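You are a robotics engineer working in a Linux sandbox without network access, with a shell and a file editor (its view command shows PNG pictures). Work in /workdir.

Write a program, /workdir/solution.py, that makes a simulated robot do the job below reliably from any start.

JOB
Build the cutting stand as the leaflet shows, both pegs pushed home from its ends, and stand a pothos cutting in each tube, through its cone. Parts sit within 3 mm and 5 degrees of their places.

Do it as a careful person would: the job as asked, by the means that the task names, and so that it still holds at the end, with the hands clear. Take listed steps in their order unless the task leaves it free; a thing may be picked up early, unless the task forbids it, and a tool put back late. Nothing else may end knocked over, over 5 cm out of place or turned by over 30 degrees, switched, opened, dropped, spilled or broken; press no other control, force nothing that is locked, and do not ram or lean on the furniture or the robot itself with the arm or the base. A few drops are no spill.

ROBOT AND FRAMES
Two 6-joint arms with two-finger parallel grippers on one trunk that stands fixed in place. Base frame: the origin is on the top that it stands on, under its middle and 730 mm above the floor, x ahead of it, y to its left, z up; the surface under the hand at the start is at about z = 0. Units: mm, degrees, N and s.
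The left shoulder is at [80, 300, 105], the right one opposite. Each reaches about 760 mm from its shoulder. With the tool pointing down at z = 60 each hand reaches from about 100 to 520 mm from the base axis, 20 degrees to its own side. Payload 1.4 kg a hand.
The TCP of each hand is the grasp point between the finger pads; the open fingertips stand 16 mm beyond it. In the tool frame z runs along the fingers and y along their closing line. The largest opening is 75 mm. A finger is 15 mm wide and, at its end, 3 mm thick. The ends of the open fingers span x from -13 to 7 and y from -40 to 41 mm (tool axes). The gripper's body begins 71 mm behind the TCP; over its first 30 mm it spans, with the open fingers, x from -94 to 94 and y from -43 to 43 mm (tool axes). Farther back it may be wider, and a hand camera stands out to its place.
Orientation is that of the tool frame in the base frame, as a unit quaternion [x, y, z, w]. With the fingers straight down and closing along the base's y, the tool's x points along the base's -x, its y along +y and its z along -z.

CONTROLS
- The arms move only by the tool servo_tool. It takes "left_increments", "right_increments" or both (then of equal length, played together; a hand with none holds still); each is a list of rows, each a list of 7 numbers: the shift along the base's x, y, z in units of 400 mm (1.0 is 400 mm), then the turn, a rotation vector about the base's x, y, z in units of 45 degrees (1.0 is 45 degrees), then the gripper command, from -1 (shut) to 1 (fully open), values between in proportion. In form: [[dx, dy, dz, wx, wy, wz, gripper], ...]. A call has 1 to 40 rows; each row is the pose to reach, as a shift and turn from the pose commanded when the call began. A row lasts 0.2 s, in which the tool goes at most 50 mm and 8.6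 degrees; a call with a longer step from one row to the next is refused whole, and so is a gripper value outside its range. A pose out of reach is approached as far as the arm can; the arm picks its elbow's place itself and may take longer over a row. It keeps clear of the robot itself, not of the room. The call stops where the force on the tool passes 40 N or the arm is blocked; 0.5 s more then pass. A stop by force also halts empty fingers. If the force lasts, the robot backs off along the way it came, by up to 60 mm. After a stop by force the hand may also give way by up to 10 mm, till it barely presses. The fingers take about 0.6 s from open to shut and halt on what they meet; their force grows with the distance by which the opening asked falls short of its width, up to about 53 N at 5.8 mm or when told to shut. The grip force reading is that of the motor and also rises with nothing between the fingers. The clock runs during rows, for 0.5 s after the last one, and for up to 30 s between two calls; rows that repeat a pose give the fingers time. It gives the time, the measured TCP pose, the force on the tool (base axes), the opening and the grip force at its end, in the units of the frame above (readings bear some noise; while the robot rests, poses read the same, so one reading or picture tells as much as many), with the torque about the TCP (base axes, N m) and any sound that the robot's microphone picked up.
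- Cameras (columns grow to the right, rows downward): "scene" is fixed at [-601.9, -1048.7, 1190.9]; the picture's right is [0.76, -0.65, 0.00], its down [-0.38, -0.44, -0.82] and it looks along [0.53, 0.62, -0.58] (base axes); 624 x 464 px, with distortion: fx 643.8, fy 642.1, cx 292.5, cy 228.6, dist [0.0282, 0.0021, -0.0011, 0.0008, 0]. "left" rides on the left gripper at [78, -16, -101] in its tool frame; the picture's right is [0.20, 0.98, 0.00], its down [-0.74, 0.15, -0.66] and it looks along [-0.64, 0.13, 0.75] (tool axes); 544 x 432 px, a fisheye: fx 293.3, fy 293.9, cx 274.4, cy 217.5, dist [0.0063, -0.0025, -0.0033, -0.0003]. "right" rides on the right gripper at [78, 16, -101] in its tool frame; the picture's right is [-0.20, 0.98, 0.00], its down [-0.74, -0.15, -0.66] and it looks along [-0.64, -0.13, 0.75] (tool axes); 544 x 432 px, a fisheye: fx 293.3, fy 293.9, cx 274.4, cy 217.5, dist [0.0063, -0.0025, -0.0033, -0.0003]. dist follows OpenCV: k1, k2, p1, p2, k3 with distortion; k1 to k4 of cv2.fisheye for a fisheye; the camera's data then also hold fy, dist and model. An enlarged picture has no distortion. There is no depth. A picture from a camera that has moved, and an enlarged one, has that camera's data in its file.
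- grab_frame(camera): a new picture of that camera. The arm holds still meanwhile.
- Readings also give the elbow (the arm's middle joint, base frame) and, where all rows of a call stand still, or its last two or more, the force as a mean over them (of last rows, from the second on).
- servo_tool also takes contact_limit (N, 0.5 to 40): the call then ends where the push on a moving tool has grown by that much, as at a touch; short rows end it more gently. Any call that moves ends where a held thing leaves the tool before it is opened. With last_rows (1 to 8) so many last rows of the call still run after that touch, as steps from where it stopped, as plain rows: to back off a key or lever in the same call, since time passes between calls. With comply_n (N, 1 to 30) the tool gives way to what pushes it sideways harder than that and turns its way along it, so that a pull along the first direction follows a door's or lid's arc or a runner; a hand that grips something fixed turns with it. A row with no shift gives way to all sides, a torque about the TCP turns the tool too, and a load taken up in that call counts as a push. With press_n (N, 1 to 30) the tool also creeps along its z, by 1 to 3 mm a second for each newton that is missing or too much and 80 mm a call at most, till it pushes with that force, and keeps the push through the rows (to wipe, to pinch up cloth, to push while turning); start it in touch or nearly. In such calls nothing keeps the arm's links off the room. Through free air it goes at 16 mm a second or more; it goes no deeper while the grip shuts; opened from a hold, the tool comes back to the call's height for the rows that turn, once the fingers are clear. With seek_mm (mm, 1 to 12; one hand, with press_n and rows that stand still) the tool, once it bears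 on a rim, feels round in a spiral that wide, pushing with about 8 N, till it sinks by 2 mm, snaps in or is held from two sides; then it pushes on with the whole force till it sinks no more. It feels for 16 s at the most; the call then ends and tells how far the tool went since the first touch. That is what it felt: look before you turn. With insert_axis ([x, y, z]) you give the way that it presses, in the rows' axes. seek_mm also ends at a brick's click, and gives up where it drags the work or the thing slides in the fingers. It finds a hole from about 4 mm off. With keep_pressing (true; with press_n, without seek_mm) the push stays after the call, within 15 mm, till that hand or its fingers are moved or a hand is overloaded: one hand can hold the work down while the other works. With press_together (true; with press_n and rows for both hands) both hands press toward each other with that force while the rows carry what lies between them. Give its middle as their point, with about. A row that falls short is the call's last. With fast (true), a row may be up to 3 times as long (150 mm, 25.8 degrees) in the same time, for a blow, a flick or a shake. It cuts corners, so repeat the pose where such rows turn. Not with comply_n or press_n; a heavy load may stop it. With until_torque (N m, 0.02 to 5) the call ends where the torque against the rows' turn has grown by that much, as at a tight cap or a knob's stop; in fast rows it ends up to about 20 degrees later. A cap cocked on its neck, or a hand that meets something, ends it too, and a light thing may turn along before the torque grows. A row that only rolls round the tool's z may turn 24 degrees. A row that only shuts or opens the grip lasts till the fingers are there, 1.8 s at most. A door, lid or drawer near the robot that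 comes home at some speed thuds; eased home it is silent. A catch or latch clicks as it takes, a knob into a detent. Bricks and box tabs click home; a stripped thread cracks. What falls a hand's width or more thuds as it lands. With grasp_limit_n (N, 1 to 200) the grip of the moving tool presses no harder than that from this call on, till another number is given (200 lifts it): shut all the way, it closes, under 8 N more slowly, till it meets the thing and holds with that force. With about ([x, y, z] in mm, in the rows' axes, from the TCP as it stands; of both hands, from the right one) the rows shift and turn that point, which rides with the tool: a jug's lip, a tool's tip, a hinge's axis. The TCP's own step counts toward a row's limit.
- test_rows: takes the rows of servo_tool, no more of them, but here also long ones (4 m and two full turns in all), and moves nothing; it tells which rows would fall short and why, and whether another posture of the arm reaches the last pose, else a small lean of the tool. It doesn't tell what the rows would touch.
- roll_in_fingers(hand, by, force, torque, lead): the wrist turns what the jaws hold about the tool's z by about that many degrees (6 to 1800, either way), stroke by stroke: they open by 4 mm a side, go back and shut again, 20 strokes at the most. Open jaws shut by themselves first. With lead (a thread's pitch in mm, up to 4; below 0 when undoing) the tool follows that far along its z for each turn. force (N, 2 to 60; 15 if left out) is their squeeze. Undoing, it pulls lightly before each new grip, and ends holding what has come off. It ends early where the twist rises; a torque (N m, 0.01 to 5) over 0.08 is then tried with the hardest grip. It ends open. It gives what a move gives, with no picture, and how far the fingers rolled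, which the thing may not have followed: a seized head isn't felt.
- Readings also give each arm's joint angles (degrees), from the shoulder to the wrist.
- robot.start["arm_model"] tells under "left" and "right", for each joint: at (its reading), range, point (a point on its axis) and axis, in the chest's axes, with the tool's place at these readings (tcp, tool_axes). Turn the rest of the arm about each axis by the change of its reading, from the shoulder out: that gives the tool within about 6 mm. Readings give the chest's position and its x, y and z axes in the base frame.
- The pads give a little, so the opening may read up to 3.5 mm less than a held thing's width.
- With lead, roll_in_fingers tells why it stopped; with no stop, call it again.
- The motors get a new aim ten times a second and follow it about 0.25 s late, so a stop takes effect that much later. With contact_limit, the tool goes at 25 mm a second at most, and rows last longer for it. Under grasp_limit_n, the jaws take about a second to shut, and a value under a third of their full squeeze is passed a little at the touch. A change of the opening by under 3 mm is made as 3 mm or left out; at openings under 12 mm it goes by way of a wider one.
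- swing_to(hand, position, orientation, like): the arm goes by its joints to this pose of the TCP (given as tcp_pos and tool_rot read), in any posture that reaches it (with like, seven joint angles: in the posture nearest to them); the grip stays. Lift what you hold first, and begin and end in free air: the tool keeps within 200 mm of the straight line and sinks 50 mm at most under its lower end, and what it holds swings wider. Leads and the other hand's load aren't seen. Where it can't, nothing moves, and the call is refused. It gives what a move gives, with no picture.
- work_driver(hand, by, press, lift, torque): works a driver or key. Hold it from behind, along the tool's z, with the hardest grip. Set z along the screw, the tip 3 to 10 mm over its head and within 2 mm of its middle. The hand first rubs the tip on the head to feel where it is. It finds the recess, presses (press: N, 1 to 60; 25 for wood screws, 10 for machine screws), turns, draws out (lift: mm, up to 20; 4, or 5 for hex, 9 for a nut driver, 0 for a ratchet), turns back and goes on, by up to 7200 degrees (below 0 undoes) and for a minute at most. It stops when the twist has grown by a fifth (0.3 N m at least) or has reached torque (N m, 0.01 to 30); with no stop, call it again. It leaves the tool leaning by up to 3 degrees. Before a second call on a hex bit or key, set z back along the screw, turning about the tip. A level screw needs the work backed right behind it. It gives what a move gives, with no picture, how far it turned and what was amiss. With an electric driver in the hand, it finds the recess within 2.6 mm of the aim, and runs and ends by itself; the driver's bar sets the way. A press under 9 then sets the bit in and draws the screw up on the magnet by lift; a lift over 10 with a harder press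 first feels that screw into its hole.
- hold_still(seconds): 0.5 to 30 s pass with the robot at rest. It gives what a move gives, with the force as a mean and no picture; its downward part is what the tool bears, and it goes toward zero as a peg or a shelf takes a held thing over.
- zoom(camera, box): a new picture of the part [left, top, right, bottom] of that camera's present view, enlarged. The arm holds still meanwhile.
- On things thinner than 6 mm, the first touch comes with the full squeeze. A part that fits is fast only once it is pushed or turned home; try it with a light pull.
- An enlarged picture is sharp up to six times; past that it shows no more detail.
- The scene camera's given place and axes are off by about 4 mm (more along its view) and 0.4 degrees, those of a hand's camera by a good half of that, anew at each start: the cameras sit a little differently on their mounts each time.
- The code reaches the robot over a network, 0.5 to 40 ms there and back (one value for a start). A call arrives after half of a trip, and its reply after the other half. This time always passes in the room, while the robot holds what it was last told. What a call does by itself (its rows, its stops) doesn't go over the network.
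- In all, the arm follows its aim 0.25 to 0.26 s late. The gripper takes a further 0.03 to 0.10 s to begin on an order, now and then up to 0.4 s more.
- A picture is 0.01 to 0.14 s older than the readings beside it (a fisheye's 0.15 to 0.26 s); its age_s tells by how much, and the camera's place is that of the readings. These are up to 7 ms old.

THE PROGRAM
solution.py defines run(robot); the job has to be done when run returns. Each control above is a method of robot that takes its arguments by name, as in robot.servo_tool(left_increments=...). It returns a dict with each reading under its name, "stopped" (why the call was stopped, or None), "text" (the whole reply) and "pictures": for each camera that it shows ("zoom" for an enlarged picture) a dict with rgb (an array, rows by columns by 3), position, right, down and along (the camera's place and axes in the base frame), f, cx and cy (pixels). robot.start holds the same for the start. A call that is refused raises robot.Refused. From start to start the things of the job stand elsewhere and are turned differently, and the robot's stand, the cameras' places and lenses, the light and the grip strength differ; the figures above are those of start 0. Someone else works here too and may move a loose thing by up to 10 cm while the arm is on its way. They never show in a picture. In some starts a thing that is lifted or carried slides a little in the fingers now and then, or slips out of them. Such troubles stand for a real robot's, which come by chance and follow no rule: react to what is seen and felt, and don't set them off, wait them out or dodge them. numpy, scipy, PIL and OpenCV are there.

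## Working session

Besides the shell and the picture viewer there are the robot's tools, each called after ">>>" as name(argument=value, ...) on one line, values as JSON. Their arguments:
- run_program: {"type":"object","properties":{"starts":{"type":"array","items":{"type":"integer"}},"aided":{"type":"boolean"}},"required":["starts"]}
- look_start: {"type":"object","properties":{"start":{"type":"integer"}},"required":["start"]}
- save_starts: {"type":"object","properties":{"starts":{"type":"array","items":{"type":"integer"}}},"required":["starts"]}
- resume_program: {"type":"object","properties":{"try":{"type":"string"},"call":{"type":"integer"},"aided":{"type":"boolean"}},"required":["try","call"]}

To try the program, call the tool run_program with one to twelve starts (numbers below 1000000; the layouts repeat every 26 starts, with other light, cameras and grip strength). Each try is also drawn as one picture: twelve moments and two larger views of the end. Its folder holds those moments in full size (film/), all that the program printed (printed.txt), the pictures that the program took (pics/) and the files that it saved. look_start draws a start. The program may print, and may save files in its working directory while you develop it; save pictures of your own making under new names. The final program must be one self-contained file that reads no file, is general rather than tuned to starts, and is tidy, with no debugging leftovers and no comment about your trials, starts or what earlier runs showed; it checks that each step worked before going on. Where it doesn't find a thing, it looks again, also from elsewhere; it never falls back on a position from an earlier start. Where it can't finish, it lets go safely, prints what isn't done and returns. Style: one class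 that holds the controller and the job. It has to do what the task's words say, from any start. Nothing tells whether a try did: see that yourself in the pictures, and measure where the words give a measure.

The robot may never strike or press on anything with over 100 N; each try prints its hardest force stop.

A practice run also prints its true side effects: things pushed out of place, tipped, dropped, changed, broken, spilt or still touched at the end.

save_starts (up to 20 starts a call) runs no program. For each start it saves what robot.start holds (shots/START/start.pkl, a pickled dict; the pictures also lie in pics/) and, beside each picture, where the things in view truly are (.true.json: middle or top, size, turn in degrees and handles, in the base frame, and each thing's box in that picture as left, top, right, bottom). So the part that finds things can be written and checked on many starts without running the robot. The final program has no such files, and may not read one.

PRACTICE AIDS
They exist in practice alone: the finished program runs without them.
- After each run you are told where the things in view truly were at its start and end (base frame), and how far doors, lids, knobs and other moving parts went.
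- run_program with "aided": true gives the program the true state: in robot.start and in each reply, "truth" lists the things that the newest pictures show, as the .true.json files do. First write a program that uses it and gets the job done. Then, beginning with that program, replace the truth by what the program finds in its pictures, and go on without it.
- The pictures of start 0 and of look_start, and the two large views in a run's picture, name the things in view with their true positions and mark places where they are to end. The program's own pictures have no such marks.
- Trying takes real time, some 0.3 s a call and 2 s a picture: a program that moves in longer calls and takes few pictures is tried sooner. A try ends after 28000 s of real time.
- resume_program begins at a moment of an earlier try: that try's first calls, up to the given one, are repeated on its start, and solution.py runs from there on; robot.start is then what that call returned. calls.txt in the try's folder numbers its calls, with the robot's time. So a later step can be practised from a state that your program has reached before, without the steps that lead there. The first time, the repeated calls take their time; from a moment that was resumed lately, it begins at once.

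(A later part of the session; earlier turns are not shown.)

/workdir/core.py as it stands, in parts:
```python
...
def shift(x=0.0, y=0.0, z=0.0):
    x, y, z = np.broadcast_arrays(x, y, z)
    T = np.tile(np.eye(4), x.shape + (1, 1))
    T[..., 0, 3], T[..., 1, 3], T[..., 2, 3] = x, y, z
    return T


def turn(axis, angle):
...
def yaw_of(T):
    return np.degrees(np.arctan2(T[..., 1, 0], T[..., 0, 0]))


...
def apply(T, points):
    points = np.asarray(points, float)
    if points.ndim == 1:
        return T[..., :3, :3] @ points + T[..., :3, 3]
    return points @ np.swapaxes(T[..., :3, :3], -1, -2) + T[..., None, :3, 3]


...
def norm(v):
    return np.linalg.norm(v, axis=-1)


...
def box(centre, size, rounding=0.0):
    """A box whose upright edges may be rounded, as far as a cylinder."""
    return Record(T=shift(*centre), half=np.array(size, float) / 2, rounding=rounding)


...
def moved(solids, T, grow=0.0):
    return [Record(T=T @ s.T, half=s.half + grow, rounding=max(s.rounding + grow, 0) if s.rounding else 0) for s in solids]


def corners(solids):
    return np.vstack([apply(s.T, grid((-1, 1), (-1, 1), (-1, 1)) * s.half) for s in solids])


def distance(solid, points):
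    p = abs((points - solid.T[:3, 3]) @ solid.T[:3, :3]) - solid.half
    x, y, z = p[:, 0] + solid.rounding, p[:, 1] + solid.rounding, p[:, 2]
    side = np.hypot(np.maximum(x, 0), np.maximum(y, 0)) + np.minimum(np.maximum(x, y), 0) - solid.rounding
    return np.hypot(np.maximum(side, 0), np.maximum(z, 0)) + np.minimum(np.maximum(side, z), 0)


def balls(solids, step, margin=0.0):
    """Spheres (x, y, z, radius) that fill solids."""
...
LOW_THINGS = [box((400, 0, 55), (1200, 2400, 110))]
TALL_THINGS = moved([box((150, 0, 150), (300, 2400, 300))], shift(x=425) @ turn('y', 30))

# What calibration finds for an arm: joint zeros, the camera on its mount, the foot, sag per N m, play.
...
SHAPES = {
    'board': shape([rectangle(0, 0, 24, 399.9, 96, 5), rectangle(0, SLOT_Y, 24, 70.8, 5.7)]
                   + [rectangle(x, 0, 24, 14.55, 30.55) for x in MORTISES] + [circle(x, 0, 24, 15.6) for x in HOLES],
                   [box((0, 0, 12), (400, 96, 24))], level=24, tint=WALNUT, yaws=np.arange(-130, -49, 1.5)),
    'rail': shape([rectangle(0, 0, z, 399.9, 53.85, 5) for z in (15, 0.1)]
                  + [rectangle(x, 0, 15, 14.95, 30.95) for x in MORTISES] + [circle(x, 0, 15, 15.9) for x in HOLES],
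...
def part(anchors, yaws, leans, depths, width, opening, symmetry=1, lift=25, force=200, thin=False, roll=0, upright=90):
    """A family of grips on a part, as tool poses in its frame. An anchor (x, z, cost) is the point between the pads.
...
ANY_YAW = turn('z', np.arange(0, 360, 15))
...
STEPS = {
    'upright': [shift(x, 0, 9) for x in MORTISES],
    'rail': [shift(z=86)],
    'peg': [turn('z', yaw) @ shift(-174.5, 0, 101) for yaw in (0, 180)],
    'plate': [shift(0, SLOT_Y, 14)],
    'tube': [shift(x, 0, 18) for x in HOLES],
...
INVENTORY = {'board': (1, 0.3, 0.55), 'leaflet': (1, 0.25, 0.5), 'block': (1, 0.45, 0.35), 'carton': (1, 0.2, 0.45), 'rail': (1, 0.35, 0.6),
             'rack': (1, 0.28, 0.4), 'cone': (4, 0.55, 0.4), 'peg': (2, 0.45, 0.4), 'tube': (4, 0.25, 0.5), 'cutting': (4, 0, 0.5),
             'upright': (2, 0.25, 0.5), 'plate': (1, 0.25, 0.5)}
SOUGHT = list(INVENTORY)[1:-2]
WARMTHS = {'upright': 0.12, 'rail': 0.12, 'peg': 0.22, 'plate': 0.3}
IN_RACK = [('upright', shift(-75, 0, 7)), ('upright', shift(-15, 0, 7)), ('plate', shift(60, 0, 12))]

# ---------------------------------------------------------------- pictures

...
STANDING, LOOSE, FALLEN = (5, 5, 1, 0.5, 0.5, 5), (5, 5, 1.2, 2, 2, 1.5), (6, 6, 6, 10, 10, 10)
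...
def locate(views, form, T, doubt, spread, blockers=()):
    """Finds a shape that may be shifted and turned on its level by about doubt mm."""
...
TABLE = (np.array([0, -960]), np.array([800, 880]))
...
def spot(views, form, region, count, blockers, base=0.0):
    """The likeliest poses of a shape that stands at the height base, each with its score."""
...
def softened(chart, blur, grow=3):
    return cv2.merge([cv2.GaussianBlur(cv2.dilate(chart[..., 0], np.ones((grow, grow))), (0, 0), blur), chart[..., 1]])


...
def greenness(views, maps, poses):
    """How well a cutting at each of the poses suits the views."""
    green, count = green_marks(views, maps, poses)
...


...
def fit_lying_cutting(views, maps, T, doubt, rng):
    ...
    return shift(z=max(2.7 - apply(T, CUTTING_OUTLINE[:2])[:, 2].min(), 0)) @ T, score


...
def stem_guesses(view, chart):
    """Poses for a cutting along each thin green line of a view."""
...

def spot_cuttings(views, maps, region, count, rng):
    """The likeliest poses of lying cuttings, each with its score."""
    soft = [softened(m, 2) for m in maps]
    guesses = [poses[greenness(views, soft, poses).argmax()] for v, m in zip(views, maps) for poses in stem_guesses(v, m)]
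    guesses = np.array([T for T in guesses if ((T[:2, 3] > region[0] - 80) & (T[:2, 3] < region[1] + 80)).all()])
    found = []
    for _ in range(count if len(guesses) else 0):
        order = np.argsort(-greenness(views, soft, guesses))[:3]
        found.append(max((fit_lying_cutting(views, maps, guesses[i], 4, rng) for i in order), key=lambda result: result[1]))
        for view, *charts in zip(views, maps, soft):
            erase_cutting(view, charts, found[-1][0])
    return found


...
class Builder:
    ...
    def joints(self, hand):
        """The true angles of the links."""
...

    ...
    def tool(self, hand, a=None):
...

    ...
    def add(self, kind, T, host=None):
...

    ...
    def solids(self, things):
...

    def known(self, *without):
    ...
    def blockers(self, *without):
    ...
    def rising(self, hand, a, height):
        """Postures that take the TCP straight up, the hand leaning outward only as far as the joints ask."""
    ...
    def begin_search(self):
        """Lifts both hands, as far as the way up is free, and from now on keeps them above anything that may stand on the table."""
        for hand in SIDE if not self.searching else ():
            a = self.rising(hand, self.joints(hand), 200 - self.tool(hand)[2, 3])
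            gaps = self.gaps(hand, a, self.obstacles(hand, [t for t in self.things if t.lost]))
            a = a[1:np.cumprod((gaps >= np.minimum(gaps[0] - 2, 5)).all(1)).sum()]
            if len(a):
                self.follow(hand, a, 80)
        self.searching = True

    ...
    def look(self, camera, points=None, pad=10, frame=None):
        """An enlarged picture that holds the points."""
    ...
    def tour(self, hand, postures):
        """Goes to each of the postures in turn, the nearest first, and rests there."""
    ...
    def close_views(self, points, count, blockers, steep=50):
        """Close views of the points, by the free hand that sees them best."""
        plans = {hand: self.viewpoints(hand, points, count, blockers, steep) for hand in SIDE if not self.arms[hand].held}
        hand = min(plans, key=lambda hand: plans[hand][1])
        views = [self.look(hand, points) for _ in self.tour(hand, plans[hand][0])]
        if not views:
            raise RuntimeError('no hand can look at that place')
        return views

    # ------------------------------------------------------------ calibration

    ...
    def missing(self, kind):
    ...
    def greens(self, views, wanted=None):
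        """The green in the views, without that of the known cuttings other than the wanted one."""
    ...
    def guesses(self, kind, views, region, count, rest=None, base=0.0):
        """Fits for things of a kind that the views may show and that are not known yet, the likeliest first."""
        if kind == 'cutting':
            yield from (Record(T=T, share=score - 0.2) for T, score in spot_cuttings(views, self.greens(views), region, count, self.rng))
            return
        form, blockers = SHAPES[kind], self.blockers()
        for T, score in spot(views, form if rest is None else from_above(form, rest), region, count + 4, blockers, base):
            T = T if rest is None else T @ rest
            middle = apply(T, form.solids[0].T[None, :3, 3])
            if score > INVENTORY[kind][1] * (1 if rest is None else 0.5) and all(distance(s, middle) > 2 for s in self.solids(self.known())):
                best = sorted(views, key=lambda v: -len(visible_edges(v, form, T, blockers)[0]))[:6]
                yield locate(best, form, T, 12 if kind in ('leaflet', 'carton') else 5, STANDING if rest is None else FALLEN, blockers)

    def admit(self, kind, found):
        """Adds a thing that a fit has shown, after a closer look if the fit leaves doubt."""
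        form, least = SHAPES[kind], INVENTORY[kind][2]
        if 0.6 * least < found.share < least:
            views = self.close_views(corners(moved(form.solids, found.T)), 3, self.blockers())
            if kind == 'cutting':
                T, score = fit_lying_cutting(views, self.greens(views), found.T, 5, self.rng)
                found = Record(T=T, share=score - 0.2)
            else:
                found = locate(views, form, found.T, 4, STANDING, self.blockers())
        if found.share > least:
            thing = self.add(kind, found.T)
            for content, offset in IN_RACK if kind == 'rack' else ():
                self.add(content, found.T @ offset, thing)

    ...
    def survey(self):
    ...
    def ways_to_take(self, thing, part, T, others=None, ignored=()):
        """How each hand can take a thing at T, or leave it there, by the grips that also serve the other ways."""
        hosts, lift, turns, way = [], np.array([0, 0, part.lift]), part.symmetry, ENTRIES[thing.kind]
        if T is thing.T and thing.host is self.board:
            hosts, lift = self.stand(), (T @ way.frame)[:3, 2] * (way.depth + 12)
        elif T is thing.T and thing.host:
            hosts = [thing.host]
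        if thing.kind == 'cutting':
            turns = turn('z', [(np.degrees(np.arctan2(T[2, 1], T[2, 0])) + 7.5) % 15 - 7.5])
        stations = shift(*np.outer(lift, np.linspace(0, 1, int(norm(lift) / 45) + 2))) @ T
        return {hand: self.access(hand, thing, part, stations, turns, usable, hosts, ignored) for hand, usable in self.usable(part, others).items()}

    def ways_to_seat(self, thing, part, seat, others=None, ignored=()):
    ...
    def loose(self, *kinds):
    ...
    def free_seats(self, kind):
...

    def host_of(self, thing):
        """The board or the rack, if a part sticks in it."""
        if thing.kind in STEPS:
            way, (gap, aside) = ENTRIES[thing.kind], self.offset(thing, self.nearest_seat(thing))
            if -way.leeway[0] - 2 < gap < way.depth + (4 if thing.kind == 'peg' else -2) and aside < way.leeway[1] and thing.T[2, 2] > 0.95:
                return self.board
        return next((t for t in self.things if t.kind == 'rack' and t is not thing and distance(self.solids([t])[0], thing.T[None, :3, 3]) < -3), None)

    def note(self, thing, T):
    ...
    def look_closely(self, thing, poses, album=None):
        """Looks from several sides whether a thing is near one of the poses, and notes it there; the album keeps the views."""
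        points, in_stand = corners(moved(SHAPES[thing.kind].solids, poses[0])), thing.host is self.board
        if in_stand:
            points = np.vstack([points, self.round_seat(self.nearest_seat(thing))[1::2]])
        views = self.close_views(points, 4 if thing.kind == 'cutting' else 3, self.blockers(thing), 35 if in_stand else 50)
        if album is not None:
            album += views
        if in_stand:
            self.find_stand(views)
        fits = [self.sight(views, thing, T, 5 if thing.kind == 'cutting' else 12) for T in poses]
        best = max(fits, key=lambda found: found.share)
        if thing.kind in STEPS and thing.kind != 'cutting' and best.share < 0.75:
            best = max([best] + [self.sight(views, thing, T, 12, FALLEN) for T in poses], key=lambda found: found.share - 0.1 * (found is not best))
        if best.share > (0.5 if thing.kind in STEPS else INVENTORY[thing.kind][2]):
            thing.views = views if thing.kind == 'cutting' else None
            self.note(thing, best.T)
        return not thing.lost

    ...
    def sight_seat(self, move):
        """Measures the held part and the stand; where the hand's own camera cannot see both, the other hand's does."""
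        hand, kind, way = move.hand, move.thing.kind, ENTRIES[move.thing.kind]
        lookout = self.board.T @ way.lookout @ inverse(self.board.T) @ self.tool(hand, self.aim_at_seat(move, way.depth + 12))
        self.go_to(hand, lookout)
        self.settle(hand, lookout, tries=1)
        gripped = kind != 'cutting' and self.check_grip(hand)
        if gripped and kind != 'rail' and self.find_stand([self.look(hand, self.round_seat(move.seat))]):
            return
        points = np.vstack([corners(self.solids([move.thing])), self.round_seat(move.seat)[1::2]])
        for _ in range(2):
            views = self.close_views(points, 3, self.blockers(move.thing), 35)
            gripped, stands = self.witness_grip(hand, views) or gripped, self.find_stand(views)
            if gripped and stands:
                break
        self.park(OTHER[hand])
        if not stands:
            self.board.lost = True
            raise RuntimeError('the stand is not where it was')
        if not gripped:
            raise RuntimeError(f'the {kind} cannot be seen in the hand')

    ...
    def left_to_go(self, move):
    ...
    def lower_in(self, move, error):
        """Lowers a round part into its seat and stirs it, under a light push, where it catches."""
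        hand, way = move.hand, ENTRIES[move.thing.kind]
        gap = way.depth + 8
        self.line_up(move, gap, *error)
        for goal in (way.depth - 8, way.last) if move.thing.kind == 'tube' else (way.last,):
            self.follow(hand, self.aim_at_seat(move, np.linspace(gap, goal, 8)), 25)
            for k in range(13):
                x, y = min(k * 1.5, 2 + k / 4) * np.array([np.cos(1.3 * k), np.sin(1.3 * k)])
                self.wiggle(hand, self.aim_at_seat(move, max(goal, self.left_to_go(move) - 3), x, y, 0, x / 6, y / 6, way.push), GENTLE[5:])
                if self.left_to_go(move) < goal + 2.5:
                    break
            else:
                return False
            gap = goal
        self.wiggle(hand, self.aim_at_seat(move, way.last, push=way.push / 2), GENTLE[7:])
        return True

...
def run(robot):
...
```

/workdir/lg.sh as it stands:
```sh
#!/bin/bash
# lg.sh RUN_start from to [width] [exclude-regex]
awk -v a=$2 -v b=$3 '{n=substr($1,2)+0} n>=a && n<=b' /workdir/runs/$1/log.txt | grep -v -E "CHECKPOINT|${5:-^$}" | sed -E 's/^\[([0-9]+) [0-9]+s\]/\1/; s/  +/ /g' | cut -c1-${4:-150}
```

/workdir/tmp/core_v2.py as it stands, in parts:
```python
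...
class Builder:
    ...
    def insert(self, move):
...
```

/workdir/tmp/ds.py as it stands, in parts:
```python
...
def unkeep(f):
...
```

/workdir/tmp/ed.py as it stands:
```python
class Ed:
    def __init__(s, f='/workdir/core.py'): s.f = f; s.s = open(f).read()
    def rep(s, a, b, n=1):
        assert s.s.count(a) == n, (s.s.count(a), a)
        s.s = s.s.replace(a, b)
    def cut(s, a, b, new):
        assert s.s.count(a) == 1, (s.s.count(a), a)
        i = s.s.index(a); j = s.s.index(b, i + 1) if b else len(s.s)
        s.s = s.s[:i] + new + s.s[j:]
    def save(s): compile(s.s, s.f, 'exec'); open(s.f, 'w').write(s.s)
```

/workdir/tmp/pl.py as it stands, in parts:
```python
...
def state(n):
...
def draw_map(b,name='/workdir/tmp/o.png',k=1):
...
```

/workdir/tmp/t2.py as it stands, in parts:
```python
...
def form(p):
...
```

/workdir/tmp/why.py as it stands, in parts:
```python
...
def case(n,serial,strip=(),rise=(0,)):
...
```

View /workdir/tmp/o.png

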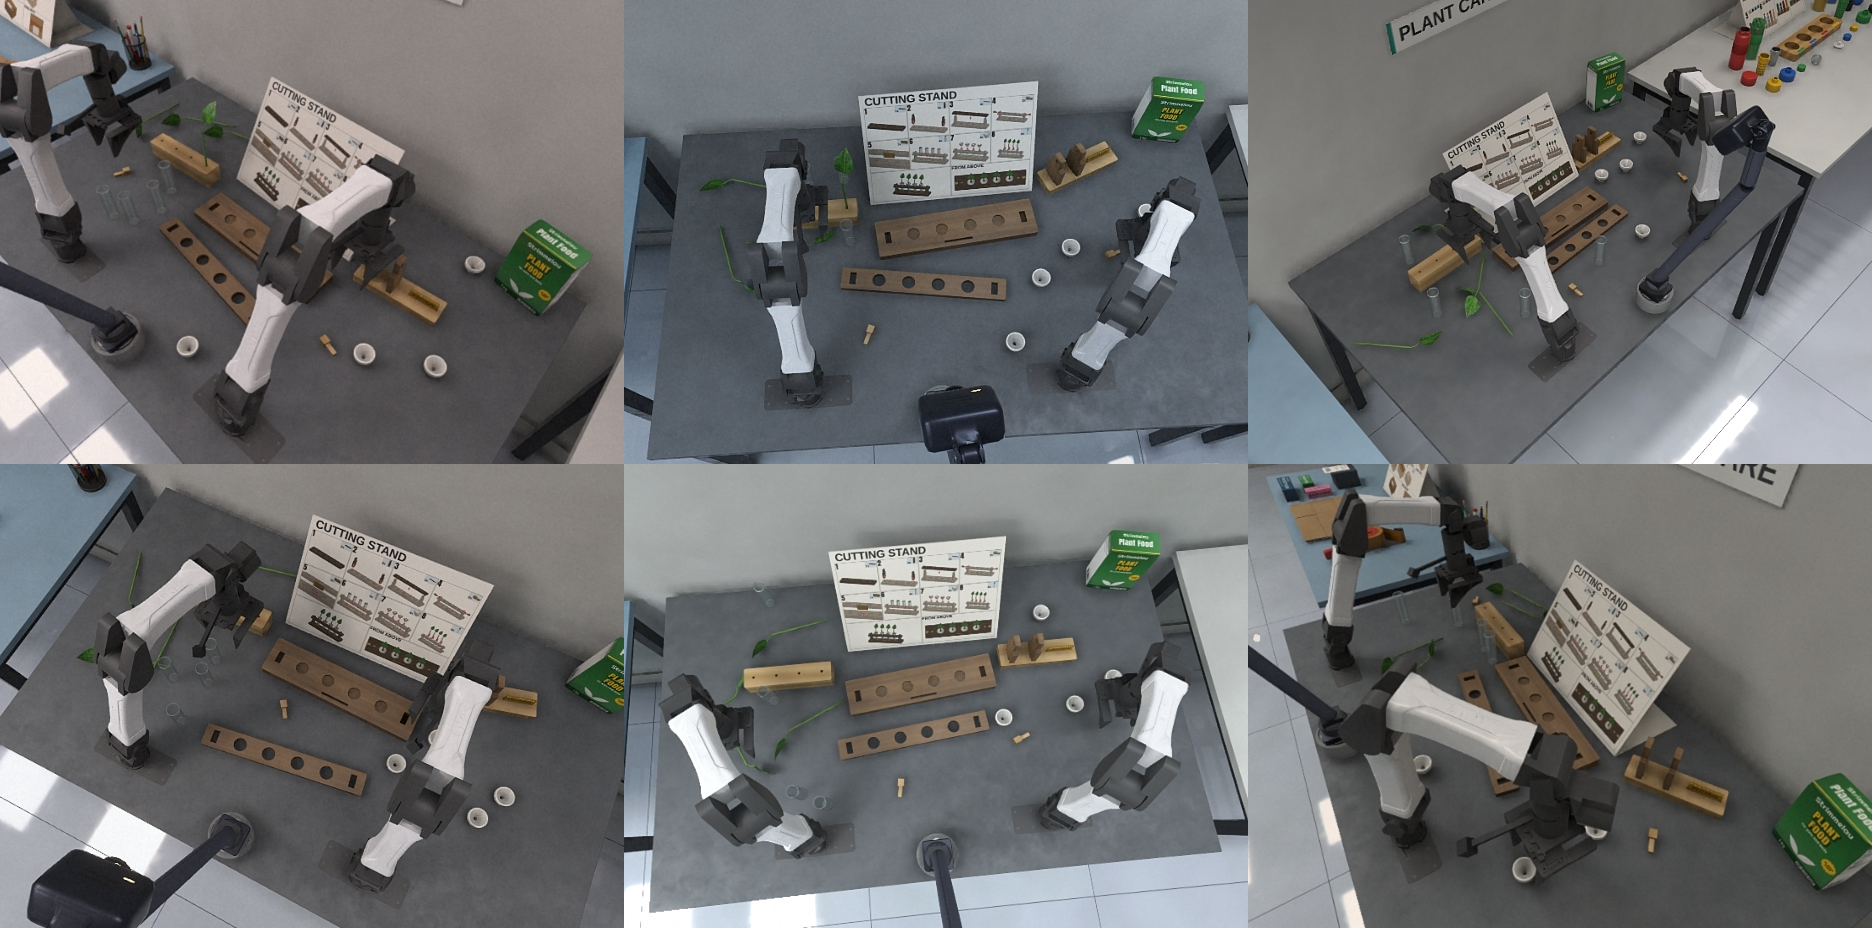

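```bash
cd /workdir; ./lg.sh 028_start115 783 916 200 'green_share|settle True' | cut -c1-220 | tail -60; cat runs/028_start115/printed.txt | tail -20
```

```text
783 fit_cutting 4 pic 164 score 0.93 [ 2.7 -0.4 -1.9 0.3 1. 1.6] (678.3,352.6,1.2 yaw -173.0 tilt 85.3)
783 === take cutting20 (678.3,352.6,2.7 yaw -173.0 tilt 85.3) left[0] cost 9.1 seat 36 tcp [ -5. 13. 142.] lean 90 a [ 17. 35. 114. -27. -14. -93.]
784 set_fingers left 22 -> 22.0 force 0.1
786 settle False [-1.5 0. -0.5] rot [-0.1 0.4 0.1]
787 fit_cutting 6 pic 165 score 0.94 [ 1.5 -0.3 -0.1 -0. 0. 0. ] (678.3,352.6,1.2 yaw -172.9 tilt 85.3)
795 settle False [-0.5 0.2 -1. ] rot [ 0. 0. -0.1]
797 set_fingers left 0 -> 4.4 force 7.0
799 fit_cutting 1 pic 166 score 0.48 [-0. 0. 0.5 0. -2.2 3.9] (681.8,355.9,29.5 yaw -167.8 tilt 84.6)
811 fit_cutting 3 pic 169 score 0.50 [-1.2 -4. 8.3 5.5 1.5 -9.3] (372.8,-66.3,161.6 yaw 29.0 tilt 5.7)
811 locate stand 3 pic 172 share 0.73 n 1644 moved [ 0.3 0.6 -0.2 0. 0. -0. ] (374.3,-39.9,-0.2 yaw -91.9 tilt 0.0)
815 left_to_go 8.2 [ 0.2 2.9 8.2 0.9 -0.5 -8.7] F [0.4, -0.2, 1.4] w 4.2
816 left_to_go 7.5 [ 1.4 -0. 7.5 0.3 -0.2 -9.5] F [-0.1, 0.1, 0.4] w 4.2
817 left_to_go 6.0 [-0.2 1.9 6. 0.9 -0.2 -9.2] F [-0.6, 0.1, -1.4] w 4.2
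818 left_to_go 5.0 [-2.3 2.4 5. 0.8 0.9 -9.4] F [0.3, -0.2, -0.6] w 4.2
819 left_to_go 4.7 [-1.9 -0.8 4.7 -0.7 0.7 -9.2] F [0.1, -0.8, 0.8] w 4.2
820 left_to_go 4.9 [ 3. -4. 4.9 -0.9 -1.2 -9.8] F [0.3, 0.2, 0.9] w 4.2
821 left_to_go 5.1 [ 4.5 0.9 5.1 0.8 -1.8 -9.7] F [-0.3, 0.8, 0.8] w 4.2
822 left_to_go 5.3 [-1.3 7.3 5.3 2.1 -0. -8.9] F [0.4, 0.5, 0.0] w 4.2
823 left_to_go 5.0 [-5.3 4.5 5. 1.1 1.6 -8.9] F [-0.4, -0.4, -0.8] w 4.2
824 left_to_go 4.7 [-0.8 -2.5 4.7 -1.4 0.7 -9.4] F [0.2, -0.1, -0.3] w 4.2
825 left_to_go 4.6 [ 5.5 -3.8 4.6 -1.3 -1.8 -9.8] F [0.5, -0.4, 0.7] w 4.2
826 left_to_go 4.7 [ 4.4 4. 4.7 1.3 -2.3 -9.3] F [-0.1, 1.1, 0.6] w 4.2
827 left_to_go 5.7 [-3. 9.7 5.7 2.8 0.2 -8.6] F [0.4, -0.8, -0.5] w 4.2
828 left_to_go 4.8 [-7.8 3.4 4.8 0.5 2.7 -8.9] F [-0.6, 1.0, -0.8] w 4.2
831 settle False [0.7 0.4 2.4] rot [-0.4 -0.2 0.2]
841 fit_cutting 3 pic 175 score 0.59 [ 0.8 2.6 2.9 -1.8 -0.6 -20.2] (372.4,-81.8,159.4 yaw 9.2 tilt 2.8)
841 locate stand 3 pic 178 share 0.60 n 1056 moved [ 0.4 -0.3 -0.1 0.1 -0. 0.2] (374.0,-40.3,-0.1 yaw -91.7 tilt 0.1)
847 left_to_go 7.5 [ -0.1 1.8 7.5 0.8 -0.2 -29.1] F [0.1, -0.6, 1.5] w 4.2
848 left_to_go 7.8 [ 0.8 1. 7.8 0.7 -0.2 -29.4] F [-0.2, 0.7, -0.3] w 4.2
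849 left_to_go 7.9 [ 1.1 1.2 7.9 1.3 -0.3 -29.7] F [-0.4, 0.0, 0.1] w 4.2
850 left_to_go 7.7 [ -2.6 2.3 7.7 0.8 0.8 -29.5] F [-0.5, 1.6, 1.4] w 4.2
851 left_to_go 7.2 [ -2.4 -1.3 7.2 -0.7 0.6 -29.5] F [-0.8, 0.7, 1.0] w 4.2
852 left_to_go 7.5 [ 4.2 -4.5 7.5 -0.8 -1.5 -30.1] F [-0.1, 1.0, 1.0] w 4.2
853 left_to_go 7.3 [ 5.7 0.1 7.3 1.1 -1.9 -30. ] F [-0.2, 0.5, -0.1] w 4.2
854 left_to_go 7.3 [ -0.6 5.4 7.3 2.1 0.3 -29.3] F [-0.4, -0.4, 1.5] w 4.2
855 left_to_go 7.2 [ -4.3 3.3 7.2 0.6 1.8 -29.2] F [-0.7, -0.8, 1.4] w 4.2
856 left_to_go 7.4 [ -0.8 -4.5 7.4 -1.5 0.5 -29.6] F [0.2, 0.6, -0.7] w 4.2
857 left_to_go 7.0 [ 6.6 -7.2 7. -1. -2.2 -30.5] F [-0.5, 0.9, -0.3] w 4.2
858 left_to_go 7.5 [ 6.4 2.4 7.5 1.9 -2.6 -29.7] F [-0.1, 0.4, 0.7] w 4.2
859 left_to_go 7.1 [ -3.5 7.5 7.1 2.6 0.9 -29.1] F [-0.5, -0.8, 0.4] w 4.2
860 left_to_go 6.7 [ -7. 3. 6.7 0.1 2.6 -29.1] F [0.1, -0.1, 0.4] w 4.2
863 settle False [-0. 1.7 -0.7] rot [ 0. -0.1 0.1]
873 fit_cutting 3 pic 181 score 0.64 [ -0.2 3.2 -6.3 -1.4 -2.6 -14.1] (375.3,-79.0,146.4 yaw -4.6 tilt 3.4)
873 locate stand 3 pic 184 share 0.74 n 1111 moved [-1. -0.6 0.1 -0. 0. -0.1] (373.5,-39.3,0.1 yaw -91.7 tilt 0.0)
880 left_to_go 4.0 [ 0.6 0.1 4. 0.3 0.2 -44. ] F [-0.2, 0.1, 1.2] w 4.2
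881 left_to_go 3.8 [ 1.1 -0.4 3.8 0.3 0.1 -44.1] F [0.9, 0.2, 0.3] w 4.2
884 set_fingers left 22 -> 22.2 force 0.1
886 settle False [ 0.5 -0. 2.3] rot [-0.5 -0.2 -0.3]
886 mount === cutting20 LOST host board (372.4,-75.2,23.0 yaw 38.7 tilt 0.0)
900 locate stand 4 pic 188 share 0.67 n 2654 moved [ 0.6 0.5 -0.3 0. 0.2 -0.3] (374.0,-39.9,-0.3 yaw -92.0 tilt 0.2)
900 fit_cutting 4 pic 192 score 0.61 [-1.8 3.5 -3.8 3.1 0.9 13.1] (370.2,-77.5,18.6 yaw -13.2 tilt 3.8)
900 fit_cutting 4 pic 196 score 0.60 [ 0. 1. -4.3 2.6 1.6 1.8] (370.2,-76.8,18.4 yaw -11.8 tilt 3.6)
900 fit_cutting 4 pic 200 score 0.60 [-0.4 -2.8 -4.7 -0.2 -0.3 -0.6] (370.8,-75.6,18.2 yaw -11.6 tilt 3.1)
900 offset cutting20 gap -4.0 aside 3.8
900 find_lost === cutting20 SEATED host board (370.2,-77.5,18.6 yaw -13.2 tilt 3.8)
902 REPLY servo_tool tcp [575.4, 257.6, 215.0] [171.1, -599.4, 394.7] {} stopped in row 15 (left hand): the force on the tool passed its limit at 43 N (the readings are from after the stop); the comma
902 === TROUBLE the left arm was stopped: stopped in row 15 (left hand): the force on the tool passed its limit at 43 N (the readings are from after the stop); the commanded pose is now the measured o
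915 fit_cutting 4 pic 204 score 0.93 [ 1.2 0.8 -1.5 0.4 0.1 1. ] (641.2,587.9,1.7 yaw -123.0 tilt 84.8)
915 find_lost === cutting22 loose host None (641.2,587.9,2.7 yaw -123.0 tilt 84.8)
916 === take cutting22 (641.2,587.9,2.7 yaw -123.0 tilt 84.8) left[0] cost 5.0 seat -108 tcp [ -9. 4. 147.] lean 60 a [29. 40. 77. 35. -1. 31.]
upright: no hand can look at that place
cutting: the left arm was stopped: stopped in row 15 (left hand): the force on the tool passed its limit at 43 N (the readings are from after the stop); the commanded pose is now the measured one
cutting: no hand can look at that place
abort: ['no hand can look at that place', 'the left arm was stopped: stopped in row 15 (left hand): the force on the tool passed its limit at 43 N (the readings are from after the stop); the commanded pose is now the measured one', 'no hand can look at that place', 'no hand can look at that place']
```

```bash
cd /workdir; cp core.py tmp/core_v6.py; python3 - <<'E'
import sys
sys.path.insert(0,'/workdir/tmp')
from ed import Ed
e=Ed()
e.rep("""        views = [self.look(hand, points) for _ in self.tour(hand, plans[hand][0])]
        if not views:
            raise RuntimeError('no hand can look at that place')
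        return views
""","""        return [self.look(hand, points) for _ in self.tour(hand, plans[hand][0])]
""")
e.rep("""        if 0.6 * least < found.share < least:
            views = self.close_views(corners(moved(form.solids, found.T)), 3, self.blockers())
            if kind == 'cutting':
                T, score = fit_lying_cutting(views, self.greens(views), found.T, 5, self.rng)
                found = Record(T=T, share=score - 0.2)
            else:
                found = locate(views, form, found.T, 4, STANDING, self.blockers())
        if found.share > least:
            thing = self.add(kind, found.T)
""","""        views = 0.6 * least < found.share < least and self.close_views(corners(moved(form.solids, found.T)), 3, self.blockers())
        if views and kind == 'cutting':
            T, score = fit_lying_cutting(views, self.greens(views), found.T, 5, self.rng)
            found = Record(T=T, share=score - 0.2)
        elif views:
            found = locate(views, form, found.T, 4, STANDING, self.blockers())
        if found.share > least:
            thing = self.add(kind, found.T)
            thing.host = self.holder_of(thing)
""")
e.rep("""        if album is not None:
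            album += views
""","""        if not views:
            return False
        if album is not None:
            album += views
""")
e.rep("""            views = self.close_views(points, 3, self.blockers(move.thing), 35)
""","""            views = self.close_views(points, 3, self.blockers(move.thing), 35)
            if not views:
                raise RuntimeError(f'the other hand cannot look at the {kind}')
""")
e.rep("""            yield from (Record(T=T, share=score - 0.2) for T, score in spot_cuttings(views, self.greens(views), region, count, self.rng))
""","""            standing = [t.T @ hole @ ANY_YAW for t in self.known() if t.kind == 'block' for hole in IN_BLOCK]
            for T, score in spot_cuttings(views, self.greens(views), region, count, standing, self.rng):
                yield Record(T=T, share=score - 0.2)
""")
e.rep("""            middle = apply(T, form.solids[0].T[None, :3, 3])
            if score > INVENTORY[kind][1] * (1 if rest is None else 0.5) and all(distance(s, middle) > 2 for s in self.solids(self.known())):
""","""            core = balls(moved(form.solids[:1], T), 12)[:, :3]
            if score > INVENTORY[kind][1] * (1 if rest is None else 0.5) and all(distance(s, core).min() > 0 for s in rigid):
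""")
e.rep("""        form, blockers = SHAPES[kind], self.blockers()
        for T, score in spot(""","""        form, blockers, rigid = SHAPES[kind], self.blockers(), self.solids([t for t in self.known() if t.kind != 'cutting'])
        for T, score in spot(""")
e.rep('''def spot_cuttings(views, maps, region, count, rng):
    """The likeliest poses of lying cuttings, each with its score."""
    soft = [softened(m, 2) for m in maps]
    guesses = [poses[greenness(views, soft, poses).argmax()] for v, m in zip(views, maps) for poses in stem_guesses(v, m)]
''','''def spot_cuttings(views, maps, region, count, standing, rng):
    """The likeliest poses of cuttings that lie about or have one of the standing poses, each with its score."""
    soft = [softened(m, 2) for m in maps]
    guesses = standing + [poses for v, m in zip(views, maps) for poses in stem_guesses(v, m)]
    guesses = [poses[greenness(views, soft, poses).argmax()] for poses in guesses]
''')
e.rep("""('plate', shift(60, 0, 12))]
""","""('plate', shift(60, 0, 12))]
IN_BLOCK = [shift(x, 0, 5) for x in (-90, -30, 30, 90)]
""")
e.rep("""        return next((t for t in self.things if t.kind == 'rack' and t is not thing and distance(self.solids([t])[0], thing.T[None, :3, 3]) < -3), None)
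""","""        return self.holder_of(thing)
""")
e.rep('''    def host_of(self, thing):
        """The board or the rack, if a part sticks in it."""
''','''    def holder_of(self, thing):
        holders = [t for t in self.things if t.kind in ('rack', 'block') and t is not thing and thing.T[2, 2] > 0.9]
        return next((t for t in holders if distance(self.solids([t])[0], apply(thing.T, [(0, 0, 5)])) < -3), None)

    def host_of(self, thing):
        """The board, the rack or the block, if a part sticks in it."""
''')
e.rep("""            hosts = [thing.host]
""","""            hosts, lift = [thing.host], np.array([0, 0, max(part.lift, SHAPES[thing.host.kind].level + 10 - T[2, 3])])
""")
e.rep("if self.left_to_go(move) < goal + 2.5:","if self.left_to_go(move) < goal + way.leeway[0] - 0.5:")
e.rep("""TALL_THINGS = moved([box((150, 0, 150), (300, 2400, 300))], shift(x=425) @ turn('y', 30))
""","""TALL_THINGS = [box((600, 0, 115), (360, 2400, 230))] + moved([box((150, 0, 150), (300, 2400, 300))], shift(x=425) @ turn('y', 30))
""")
e.rep("""            a = self.rising(hand, self.joints(hand), 200 - self.tool(hand)[2, 3])
""","""            a = self.rising(hand, self.joints(hand), (200 if self.board else 270) - self.tool(hand)[2, 3])
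""")
e.save()
E
cd tmp; cat > t.py <<'E'
from pl import *
import re
def restock(run):
    V,_=unkeep(f'/workdir/runs/{run}/survey.pkl')
    s=run.split('start')[1]
    f=sorted(glob.glob(f'/workdir/state/{s}_*'),key=lambda f:float(f[:-4].split('_')[-1]))[0]
    b=state(os.path.basename(f)[:-4]);old=b.things;b.things=old[:1]
    def cv(p,*a): print('   close look at',p.mean(0).round());return []
    b.close_views=cv
    for kind in SOUGHT:
        for found in b.guesses(kind,V,TABLE,b.missing(kind)):
            n=len(b.things);b.admit(kind,found)
            o=[norm((t.T-found.T)[:3,3]) for t in old if t.kind==kind]
            if len(b.things)==n or not o or min(o)>3 or found.share<INVENTORY[kind][2]+.08: print('  ',kind,found.T[:3,3].round(),round(found.share,2),len(b.things)>n,round(min(o,default=-1)),b.things[-1].host and b.things[-1].host.kind)
            if not b.missing(kind): break
    print(run,len(V),'missing',[k for k in INVENTORY if b.missing(k)],flush=True)
    return b
if __name__=='__main__':
  for r in sys.argv[1:]: restock(r)
E
cp t.py rs.py; (python3 rs.py 028_start115 028_start109 028_start104 028_start105 > a.txt 2>&1 &  python3 rs.py 028_start107 028_start108 028_start111 028_start112 028_start113 > b.txt 2>&1; wait); cat a.txt b.txt
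```

```text
   block [445. 333.   1.] 0.64 True 7 None
   tube [ 613. -623.   -0.] 0.27 False 926 rack
   tube [  1. 472.  -0.] 0.13 False 244 rack
   close look at [ 75. 378.  53.]
   tube [ 75. 378.   0.] 0.43 False 131 rack
   tube [ 45. 707.  -0.] 0.18 False 412 rack
   tube [ -0. 443.   0.] 0.07 False 228 rack
   cutting [448. 244.   7.] 0.55 True 241 block
   close look at [672. 887. 172.]
   cutting [691. 905.   5.] 0.39 False 320 block
   close look at [371. -20.  57.]
   cutting [420.  48. 204.] 0.34 False 354 block
   cutting [354. -91.  27.] 0.25 False 424 block
028_start115 50 missing ['rail', 'cone', 'peg', 'tube', 'cutting']
   carton [ 711. -623.    0.] 0.68 True 5 None
   tube [ 640. -647.    0.] 0.24 False 876 None
   close look at [686. 331.  53.]
   tube [686. 331.   0.] 0.49 False 113 None
   cutting [540. 422.   4.] 0.68 True 4 None
   cutting [506. 159.  96.] 0.6 True 136 None
028_start109 30 missing ['rail', 'peg', 'tube']
028_start104 30 missing []
   cutting [538. 543.   3.] 0.58 True 8 None
028_start105 50 missing []
   tube [647. 281.  -0.] 0.53 True 0 None
028_start107 30 missing []
   tube [648. 133.   0.] 0.58 True 0 None
   close look at [ 627. -700.   53.]
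   tube [ 627. -700.    0.] 0.37 False 834 None
028_start108 30 missing []
028_start111 30 missing []
028_start112 30 missing []
   tube [ 641. -650.    0.] 0.27 False 903 None
   cutting [587. 247.  15.] 0.73 True 14 None
   cutting [650. 354.  22.] 0.65 True 24 None
028_start113 30 missing []
```

```bash
cd /workdir; python3 - <<'E'
import sys
sys.path.insert(0,'/workdir/tmp')
from ed import Ed
e=Ed()
e.rep("""        views = 0.6 * least < found.share < least and self.close_views(corners(moved(form.solids, found.T)), 3, self.blockers())
        if views and kind == 'cutting':
            T, score = fit_lying_cutting(views, self.greens(views), found.T, 5, self.rng)
            found = Record(T=T, share=score - 0.2)
        elif views:
            found = locate(views, form, found.T, 4, STANDING, self.blockers())
""","""        if 0.6 * least < found.share < least + 0.08:
            views = self.close_views(corners(moved(form.solids, found.T)), 3, self.blockers())
            if not views:
                return
            if kind == 'cutting':
                T, score = fit_lying_cutting(views, self.greens(views), found.T, 5, self.rng)
                found = Record(T=T, share=score - 0.2)
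            else:
                found = locate(views, form, found.T, 4, STANDING, self.blockers())
""")
e.save()
E
cd tmp; sed -i 's/hands=\[nearer_hand.*else SIDE)/hands=SIDE)/' why.py; cat > t.py <<'E'
from why import *
for n in (2,20,24,6,16,17):
    b=state(f'{n}s' if 0 else str(n)+'s')
    kind=next(k for k in STEPS if b.free_seats(k))
    print('=====',n,kind,[s[0,3] for s in b.free_seats(kind)])
    for t in b.loose(kind): case(f'{n}s',t.serial,rise=(0,))
E
python3 t.py 2>&1 | sed 's/np.float64//g' | cut -c1-260
```

```text
===== 2 cutting [(-108.0), (-36.0)]
2s cutting 21 [556. 440.  16.] z [ 0.5 -0.9 -0.1] yaw 23.0 lying_on []
   left 0 9 reach; ok 4 [('floor', (5.4), 'lean', 135, 'at', [10.0, 10.0, 116.0]), ('floor', (4.4), 'lean', 135, 'at', [10.0, 10.0, 128.0]), ('floor', (3.9), 'lean', 120, 'at', [11.0, 11.0, 133.0])]
   right 0 no reach; best slack -99.0 [ 55.  nan  nan  nan  22. -61.] reachable but low None
   left 0 298 reach; ok 118 [('floor', (15.1), 'lean', 135, 'at', [10.0, 10.0, 1.0]), ('floor', (14.9), 'lean', 105, 'at', [10.0, 10.0, 11.0]), ('floor', (14.7), 'lean', 120, 'at', [11.0, 11.0, 6.0])]
   right 0 no reach; best slack -99.0 [ 59.  nan  nan  nan   4. -72.] reachable but low None
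2s cutting 23 [690. 423.   5.] z [-0.8 -0.6 -0. ] yaw -49.0 lying_on [21]
   left 0 3 reach; ok 0 [('floor', (2.4), 'lean', 75, 'at', [-10.0, 10.0, 146.0]), ('block3', (1.2), 'lean', 60, 'at', [-11.0, 11.0, 139.0]), ('block3', (1.0), 'lean', 60, 'at', [-11.0, 11.0, 151.0])]
   right 0 no reach; best slack -99.0 [49. nan nan nan -5.  8.] reachable but low None
   left 0 7 reach; ok 1 [('floor', (3.3), 'lean', 60, 'at', [-11.0, 11.0, 84.0]), ('floor', (2.5), 'lean', 75, 'at', [-10.0, 10.0, 139.0]), ('floor', (2.2), 'lean', 75, 'at', [-10.0, 10.0, 159.0])]
   right 0 no reach; best slack -99.0 [48. nan nan nan -4.  7.] reachable but low None
===== 20 cutting [(-36.0)]
20s cutting 22 [193.  -1.   7.] z [ 1.   0.2 -0. ] yaw 105.0 lying_on []
   left 0 14 reach; ok 1 [('floor', (3.2), 'lean', 135, 'at', [-10.0, 10.0, 116.0]), ('floor', (3.0), 'lean', 105, 'at', [-10.0, 10.0, 126.0]), ('floor', (2.9), 'lean', 135, 'at', [-10.0, 10.0, 128.0])]
   right 0 8 reach; ok 2 [('floor', (3.2), 'lean', 135, 'at', [-10.0, 10.0, 116.0]), ('rail5', (3.1), 'lean', 120, 'at', [-11.0, 11.0, 121.0]), ('floor', (2.9), 'lean', 135, 'at', [-10.0, 10.0, 128.0])]
   left 0 141 reach; ok 62 [('floor', (6.4), 'lean', 135, 'at', [-10.0, 10.0, 1.0]), ('floor', (6.3), 'lean', 120, 'at', [-11.0, 11.0, 6.0]), ('floor', (6.3), 'lean', 105, 'at', [-10.0, 10.0, 11.0])]
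   right 0 82 reach; ok 39 [('floor', (6.3), 'lean', 120, 'at', [-11.0, 11.0, 6.0]), ('floor', (6.3), 'lean', 105, 'at', [-10.0, 10.0, 11.0]), ('floor', (5.9), 'lean', 90, 'at', [-10.0, 10.0, 15.0])]
===== 24 cutting [(-108.0)]
24s cutting 22 [410. 554.   5.] z [-0. -1. -0.] yaw -1.0 lying_on []
   left 0 18 reach; ok 0 [('floor', (2.8), 'lean', 105, 'at', [-10.0, 10.0, 126.0]), ('floor', (2.6), 'lean', 105, 'at', [-10.0, 10.0, 138.0]), ('floor', (2.5), 'lean', 90, 'at', [-10.0, 10.0, 130.0])]
   right 0 no reach; best slack -99.0 [ 67.  nan  nan  nan   9. -18.] reachable but low None
   left 0 61 reach; ok 25 [('floor', (4.3), 'lean', 75, 'at', [-10.0, 10.0, 19.0]), ('floor', (4.3), 'lean', 60, 'at', [-11.0, 11.0, 24.0]), ('floor', (4.3), 'lean', 90, 'at', [-10.0, 10.0, 15.0])]
   right 0 no reach; best slack -99.0 [ 70.  nan  nan  nan   8. -16.] reachable but low -31.4
===== 6 cone [(-36.0)]
6s cone 22 [679. -36.   0.] z [0. 0. 1.] yaw 0.0 lying_on []
   left 0 6 reach; ok 0 [('floor', (-6.4), 'lean', 60, 'at', [-5.0, 0.0, 29.0]), ('floor', (-9.4), 'lean', 60, 'at', [0.0, 0.0, 26.0]), ('floor', (-9.4), 'lean', 60, 'at', [0.0, 0.0, 26.0])]
   right 0 16 reach; ok 0 [('rack6', (-3.7), 'lean', 50, 'at', [0.0, 0.0, 26.0]), ('rack6', (-4.6), 'lean', 50, 'at', [-5.0, 0.0, 30.0]), ('floor', (-6.4), 'lean', 60, 'at', [-5.0, 0.0, 29.0])]
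   left 0 9 reach; ok 0 [('leaflet2', (-5.2), 'lean', 60, 'at', [-12.0, 0.0, 32.0]), ('floor', (-5.4), 'lean', 60, 'at', [-9.0, 0.0, 30.0]), ('floor', (-8.9), 'lean', 60, 'at', [-3.0, 0.0, 26.0])]
   right 0 25 reach; ok 1 [('rack6', (5.7), 'lean', 50, 'at', [-11.0, 0.0, 34.0]), ('floor', (-3.4), 'lean', 60, 'at', [-12.0, 0.0, 32.0]), ('floor', (-3.4), 'lean', 60, 'at', [-12.0, 0.0, 32.0])]
===== 16 peg [(174.5)]
16s peg 11 [ 681. -578.   -0.] z [-0.  0.  1.] yaw 50.0 lying_on []
   left 0 no reach; best slack -99.0 [ -48.   nan   nan   nan   35. -100.] reachable but low None
   right 0 no reach; best slack -99.0 [-15.  nan  nan  nan  32. -60.] reachable but low None
   left 0 no reach; best slack -99.0 [ -48.   nan   nan   nan   36. -100.] reachable but low None
   right 0 no reach; best slack -99.0 [-14.  nan  nan  nan  32. -59.] reachable but low None
   left 0 no reach; best slack -99.0 [-57.  nan  nan  nan -10. 166.] reachable but low None
   right 0 1 reach; ok 0 [('leaflet2', (-42.7), 'lean', 54, 'at', [0.0, 15.0, 16.0])]
   left 0 no reach; best slack -99.0 [-47.  nan  nan  nan  35. -98.] reachable but low None
   right 0 no reach; best slack -99.0 [-13.  nan  nan  nan  31. -58.] reachable but low None
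===== 17 peg [(174.5)]
17s peg 15 [ 335. -445.    0.] z [0. 0. 1.] yaw -11.0 lying_on []
   left 0 no reach; best slack -99.0 [-63.  nan  nan  nan  28. -45.] reachable but low None
   right 0 60 reach; ok 44 [('floor', (10.0), 'lean', 0, 'at', [-14.0, 0.0, 24.0]), ('floor', (9.2), 'lean', 7, 'at', [-15.0, 0.0, 24.0]), ('floor', (9.1), 'lean', 7, 'at', [-13.0, 0.0, 24.0])]
   left 0 no reach; best slack -99.0 [-62.  nan  nan  nan  28. -45.] reachable but low None
   right 0 26 reach; ok 21 [('floor', (10.0), 'lean', 0, 'at', [-14.0, 0.0, 24.0]), ('floor', (8.9), 'lean', 9, 'at', [-16.0, 0.0, 24.0]), ('floor', (8.8), 'lean', 9, 'at', [-12.0, 0.0, 24.0])]
   left 0 no reach; best slack -99.0 [ -63.   nan   nan   nan   22. -149.] reachable but low None
   right 0 38 reach; ok 25 [('floor', (9.0), 'lean', 0, 'at', [-0.0, -0.0, 23.0]), ('floor', (9.0), 'lean', 0, 'at', [0.0, 0.0, 23.0]), ('floor', (7.9), 'lean', 9, 'at', [0.0, 3.0, 23.0])]
   left 0 no reach; best slack -99.0 [-61.  nan  nan  nan  27. -44.] reachable but low None
   right 0 46 reach; ok 30 [('floor', (8.0), 'lean', 0, 'at', [6.0, 0.0, 22.0]), ('floor', (8.0), 'lean', 0, 'at', [14.0, 0.0, 22.0]), ('floor', (7.1), 'lean', 7, 'at', [4.0, 0.0, 22.0])]
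```

```bash
cd /workdir/tmp; cat > t.py <<'E'
from why import *
def dbg(n):
    b=state(f'{n}s');kind=next(k for k in STEPS if b.free_seats(k))
    print('=====',n,kind,[(t.kind,t.T[:2,3].round().tolist(),round(yaw_of(t.T))) for t in b.things if t.kind in('board','leaflet','block','rack','carton')])
    for t in b.loose(kind):
        print(t.serial,'moves',t.moves)
        for k,p in enumerate(GRIPS[kind]):
            tk=b.ways_to_take(t,p,t.T);print('  take',k,{h:(int(np.isfinite(w.cost).sum()),w.cost.min().round(1)) for h,w in tk.items()})
    for s in b.free_seats(kind):
        for k,p in enumerate(GRIPS[kind]):
            tk=b.ways_to_seat(t,p,s);print('  seat',s[0,3],k,{h:(int(np.isfinite(w.cost).sum()),w.cost.min().round(1)) for h,w in tk.items()})
    return b
if __name__=='__main__':
  ims=[draw_map(dbg(n),None) for n in (2,20,24,6,16,17)]
  ims=[cv2.resize(i,None,fx=.6,fy=.6,interpolation=cv2.INTER_AREA) for i in ims]
  cv2.imwrite('o.png',np.vstack([np.hstack(ims[i:i+2]) for i in (0,2,4)]))
E
cp t.py dbg.py; python3 t.py 2>&1 | sed 's/np.float64//g' | cut -c1-260
```

```text
===== 2 cutting [('board', [368.0, -73.0], -91), ('leaflet', [544.0, -49.0], -94), ('block', [494.0, 279.0], -91), ('carton', [685.0, -635.0], -103), ('rack', [494.0, -407.0], -90)]
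21 moves 0
  take 0 {'left': (4, (3.1)), 'right': (0, (inf))}
  take 1 {'left': (164, (1.5)), 'right': (0, (inf))}
23 moves 0
  take 0 {'left': (2, (5.8)), 'right': (0, (inf))}
  take 1 {'left': (5, (2.9)), 'right': (0, (inf))}
  seat -108.0 0 {'left': (463, (1.2)), 'right': (500, (1.2))}
  seat -108.0 1 {'left': (227, (1.2)), 'right': (267, (1.2))}
  seat -36.0 0 {'left': (322, (1.1)), 'right': (328, (2.0))}
  seat -36.0 1 {'left': (182, (1.1)), 'right': (169, (1.7))}
===== 20 cutting [('board', [399.0, -158.0], -92), ('leaflet', [503.0, -196.0], -88), ('block', [502.0, 175.0], -92), ('carton', [674.0, -744.0], -104), ('rack', [427.0, -529.0], -86)]
22 moves 0
  take 0 {'left': (6, (2.0)), 'right': (3, (1.8))}
  take 1 {'left': (99, (1.4)), 'right': (56, (1.3))}
  seat -36.0 0 {'left': (76, (9.6)), 'right': (46, (11.2))}
  seat -36.0 1 {'left': (76, (7.5)), 'right': (43, (9.0))}
===== 24 cutting [('board', [385.0, 134.0], -90), ('leaflet', [539.0, 186.0], -90), ('block', [478.0, 469.0], -90), ('carton', [711.0, -418.0], -101), ('rack', [494.0, -222.0], -86)]
22 moves 0
  take 0 {'left': (6, (3.6)), 'right': (0, (inf))}
  take 1 {'left': (34, (1.7)), 'right': (0, (inf))}
  seat -108.0 0 {'left': (463, (1.2)), 'right': (387, (2.4))}
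  seat -108.0 1 {'left': (265, (1.2)), 'right': (158, (2.4))}
===== 6 cone [('board', [408.0, 247.0], -90), ('leaflet', [550.0, 249.0], -88), ('block', [502.0, 583.0], -90), ('carton', [700.0, -334.0], -102), ('rack', [507.0, -87.0], -83)]
22 moves 0
  take 0 {'left': (0, (inf)), 'right': (0, (inf))}
  take 1 {'left': (0, (inf)), 'right': (0, (inf))}
  seat -36.0 0 {'left': (21, (1.1)), 'right': (3, (1.5))}
  seat -36.0 1 {'left': (34, (1.1)), 'right': (15, (1.5))}
===== 16 peg [('board', [412.0, -270.0], -93), ('leaflet', [520.0, -309.0], -92), ('block', [451.0, 76.0], -74), ('carton', [687.0, -837.0], -104), ('rack', [492.0, -652.0], -90)]
11 moves 0
  take 0 {'left': (0, (inf)), 'right': (0, (inf))}
  take 1 {'left': (0, (inf)), 'right': (0, (inf))}
  take 2 {'left': (0, (inf)), 'right': (0, (inf))}
  take 3 {'left': (0, (inf)), 'right': (0, (inf))}
  seat 174.5 0 {'left': (0, (inf)), 'right': (63, (2.1))}
  seat 174.5 1 {'left': (0, (inf)), 'right': (18, (2.1))}
  seat 174.5 2 {'left': (0, (inf)), 'right': (0, (inf))}
  seat 174.5 3 {'left': (0, (inf)), 'right': (0, (inf))}
===== 17 peg [('board', [434.0, -61.0], -83), ('leaflet', [528.0, -56.0], -87), ('block', [485.0, 300.0], -88), ('carton', [708.0, -618.0], -102), ('rack', [596.0, -390.0], -66)]
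15 moves 4
  take 0 {'left': (0, (inf)), 'right': (53, (1.1))}
  take 1 {'left': (0, (inf)), 'right': (22, (1.1))}
  take 2 {'left': (0, (inf)), 'right': (33, (1.2))}
  take 3 {'left': (0, (inf)), 'right': (40, (1.1))}
  seat 174.5 0 {'left': (0, (inf)), 'right': (0, (inf))}
  seat 174.5 1 {'left': (0, (inf)), 'right': (0, (inf))}
  seat 174.5 2 {'left': (0, (inf)), 'right': (0, (inf))}
  seat 174.5 3 {'left': (0, (inf)), 'right': (0, (inf))}
```

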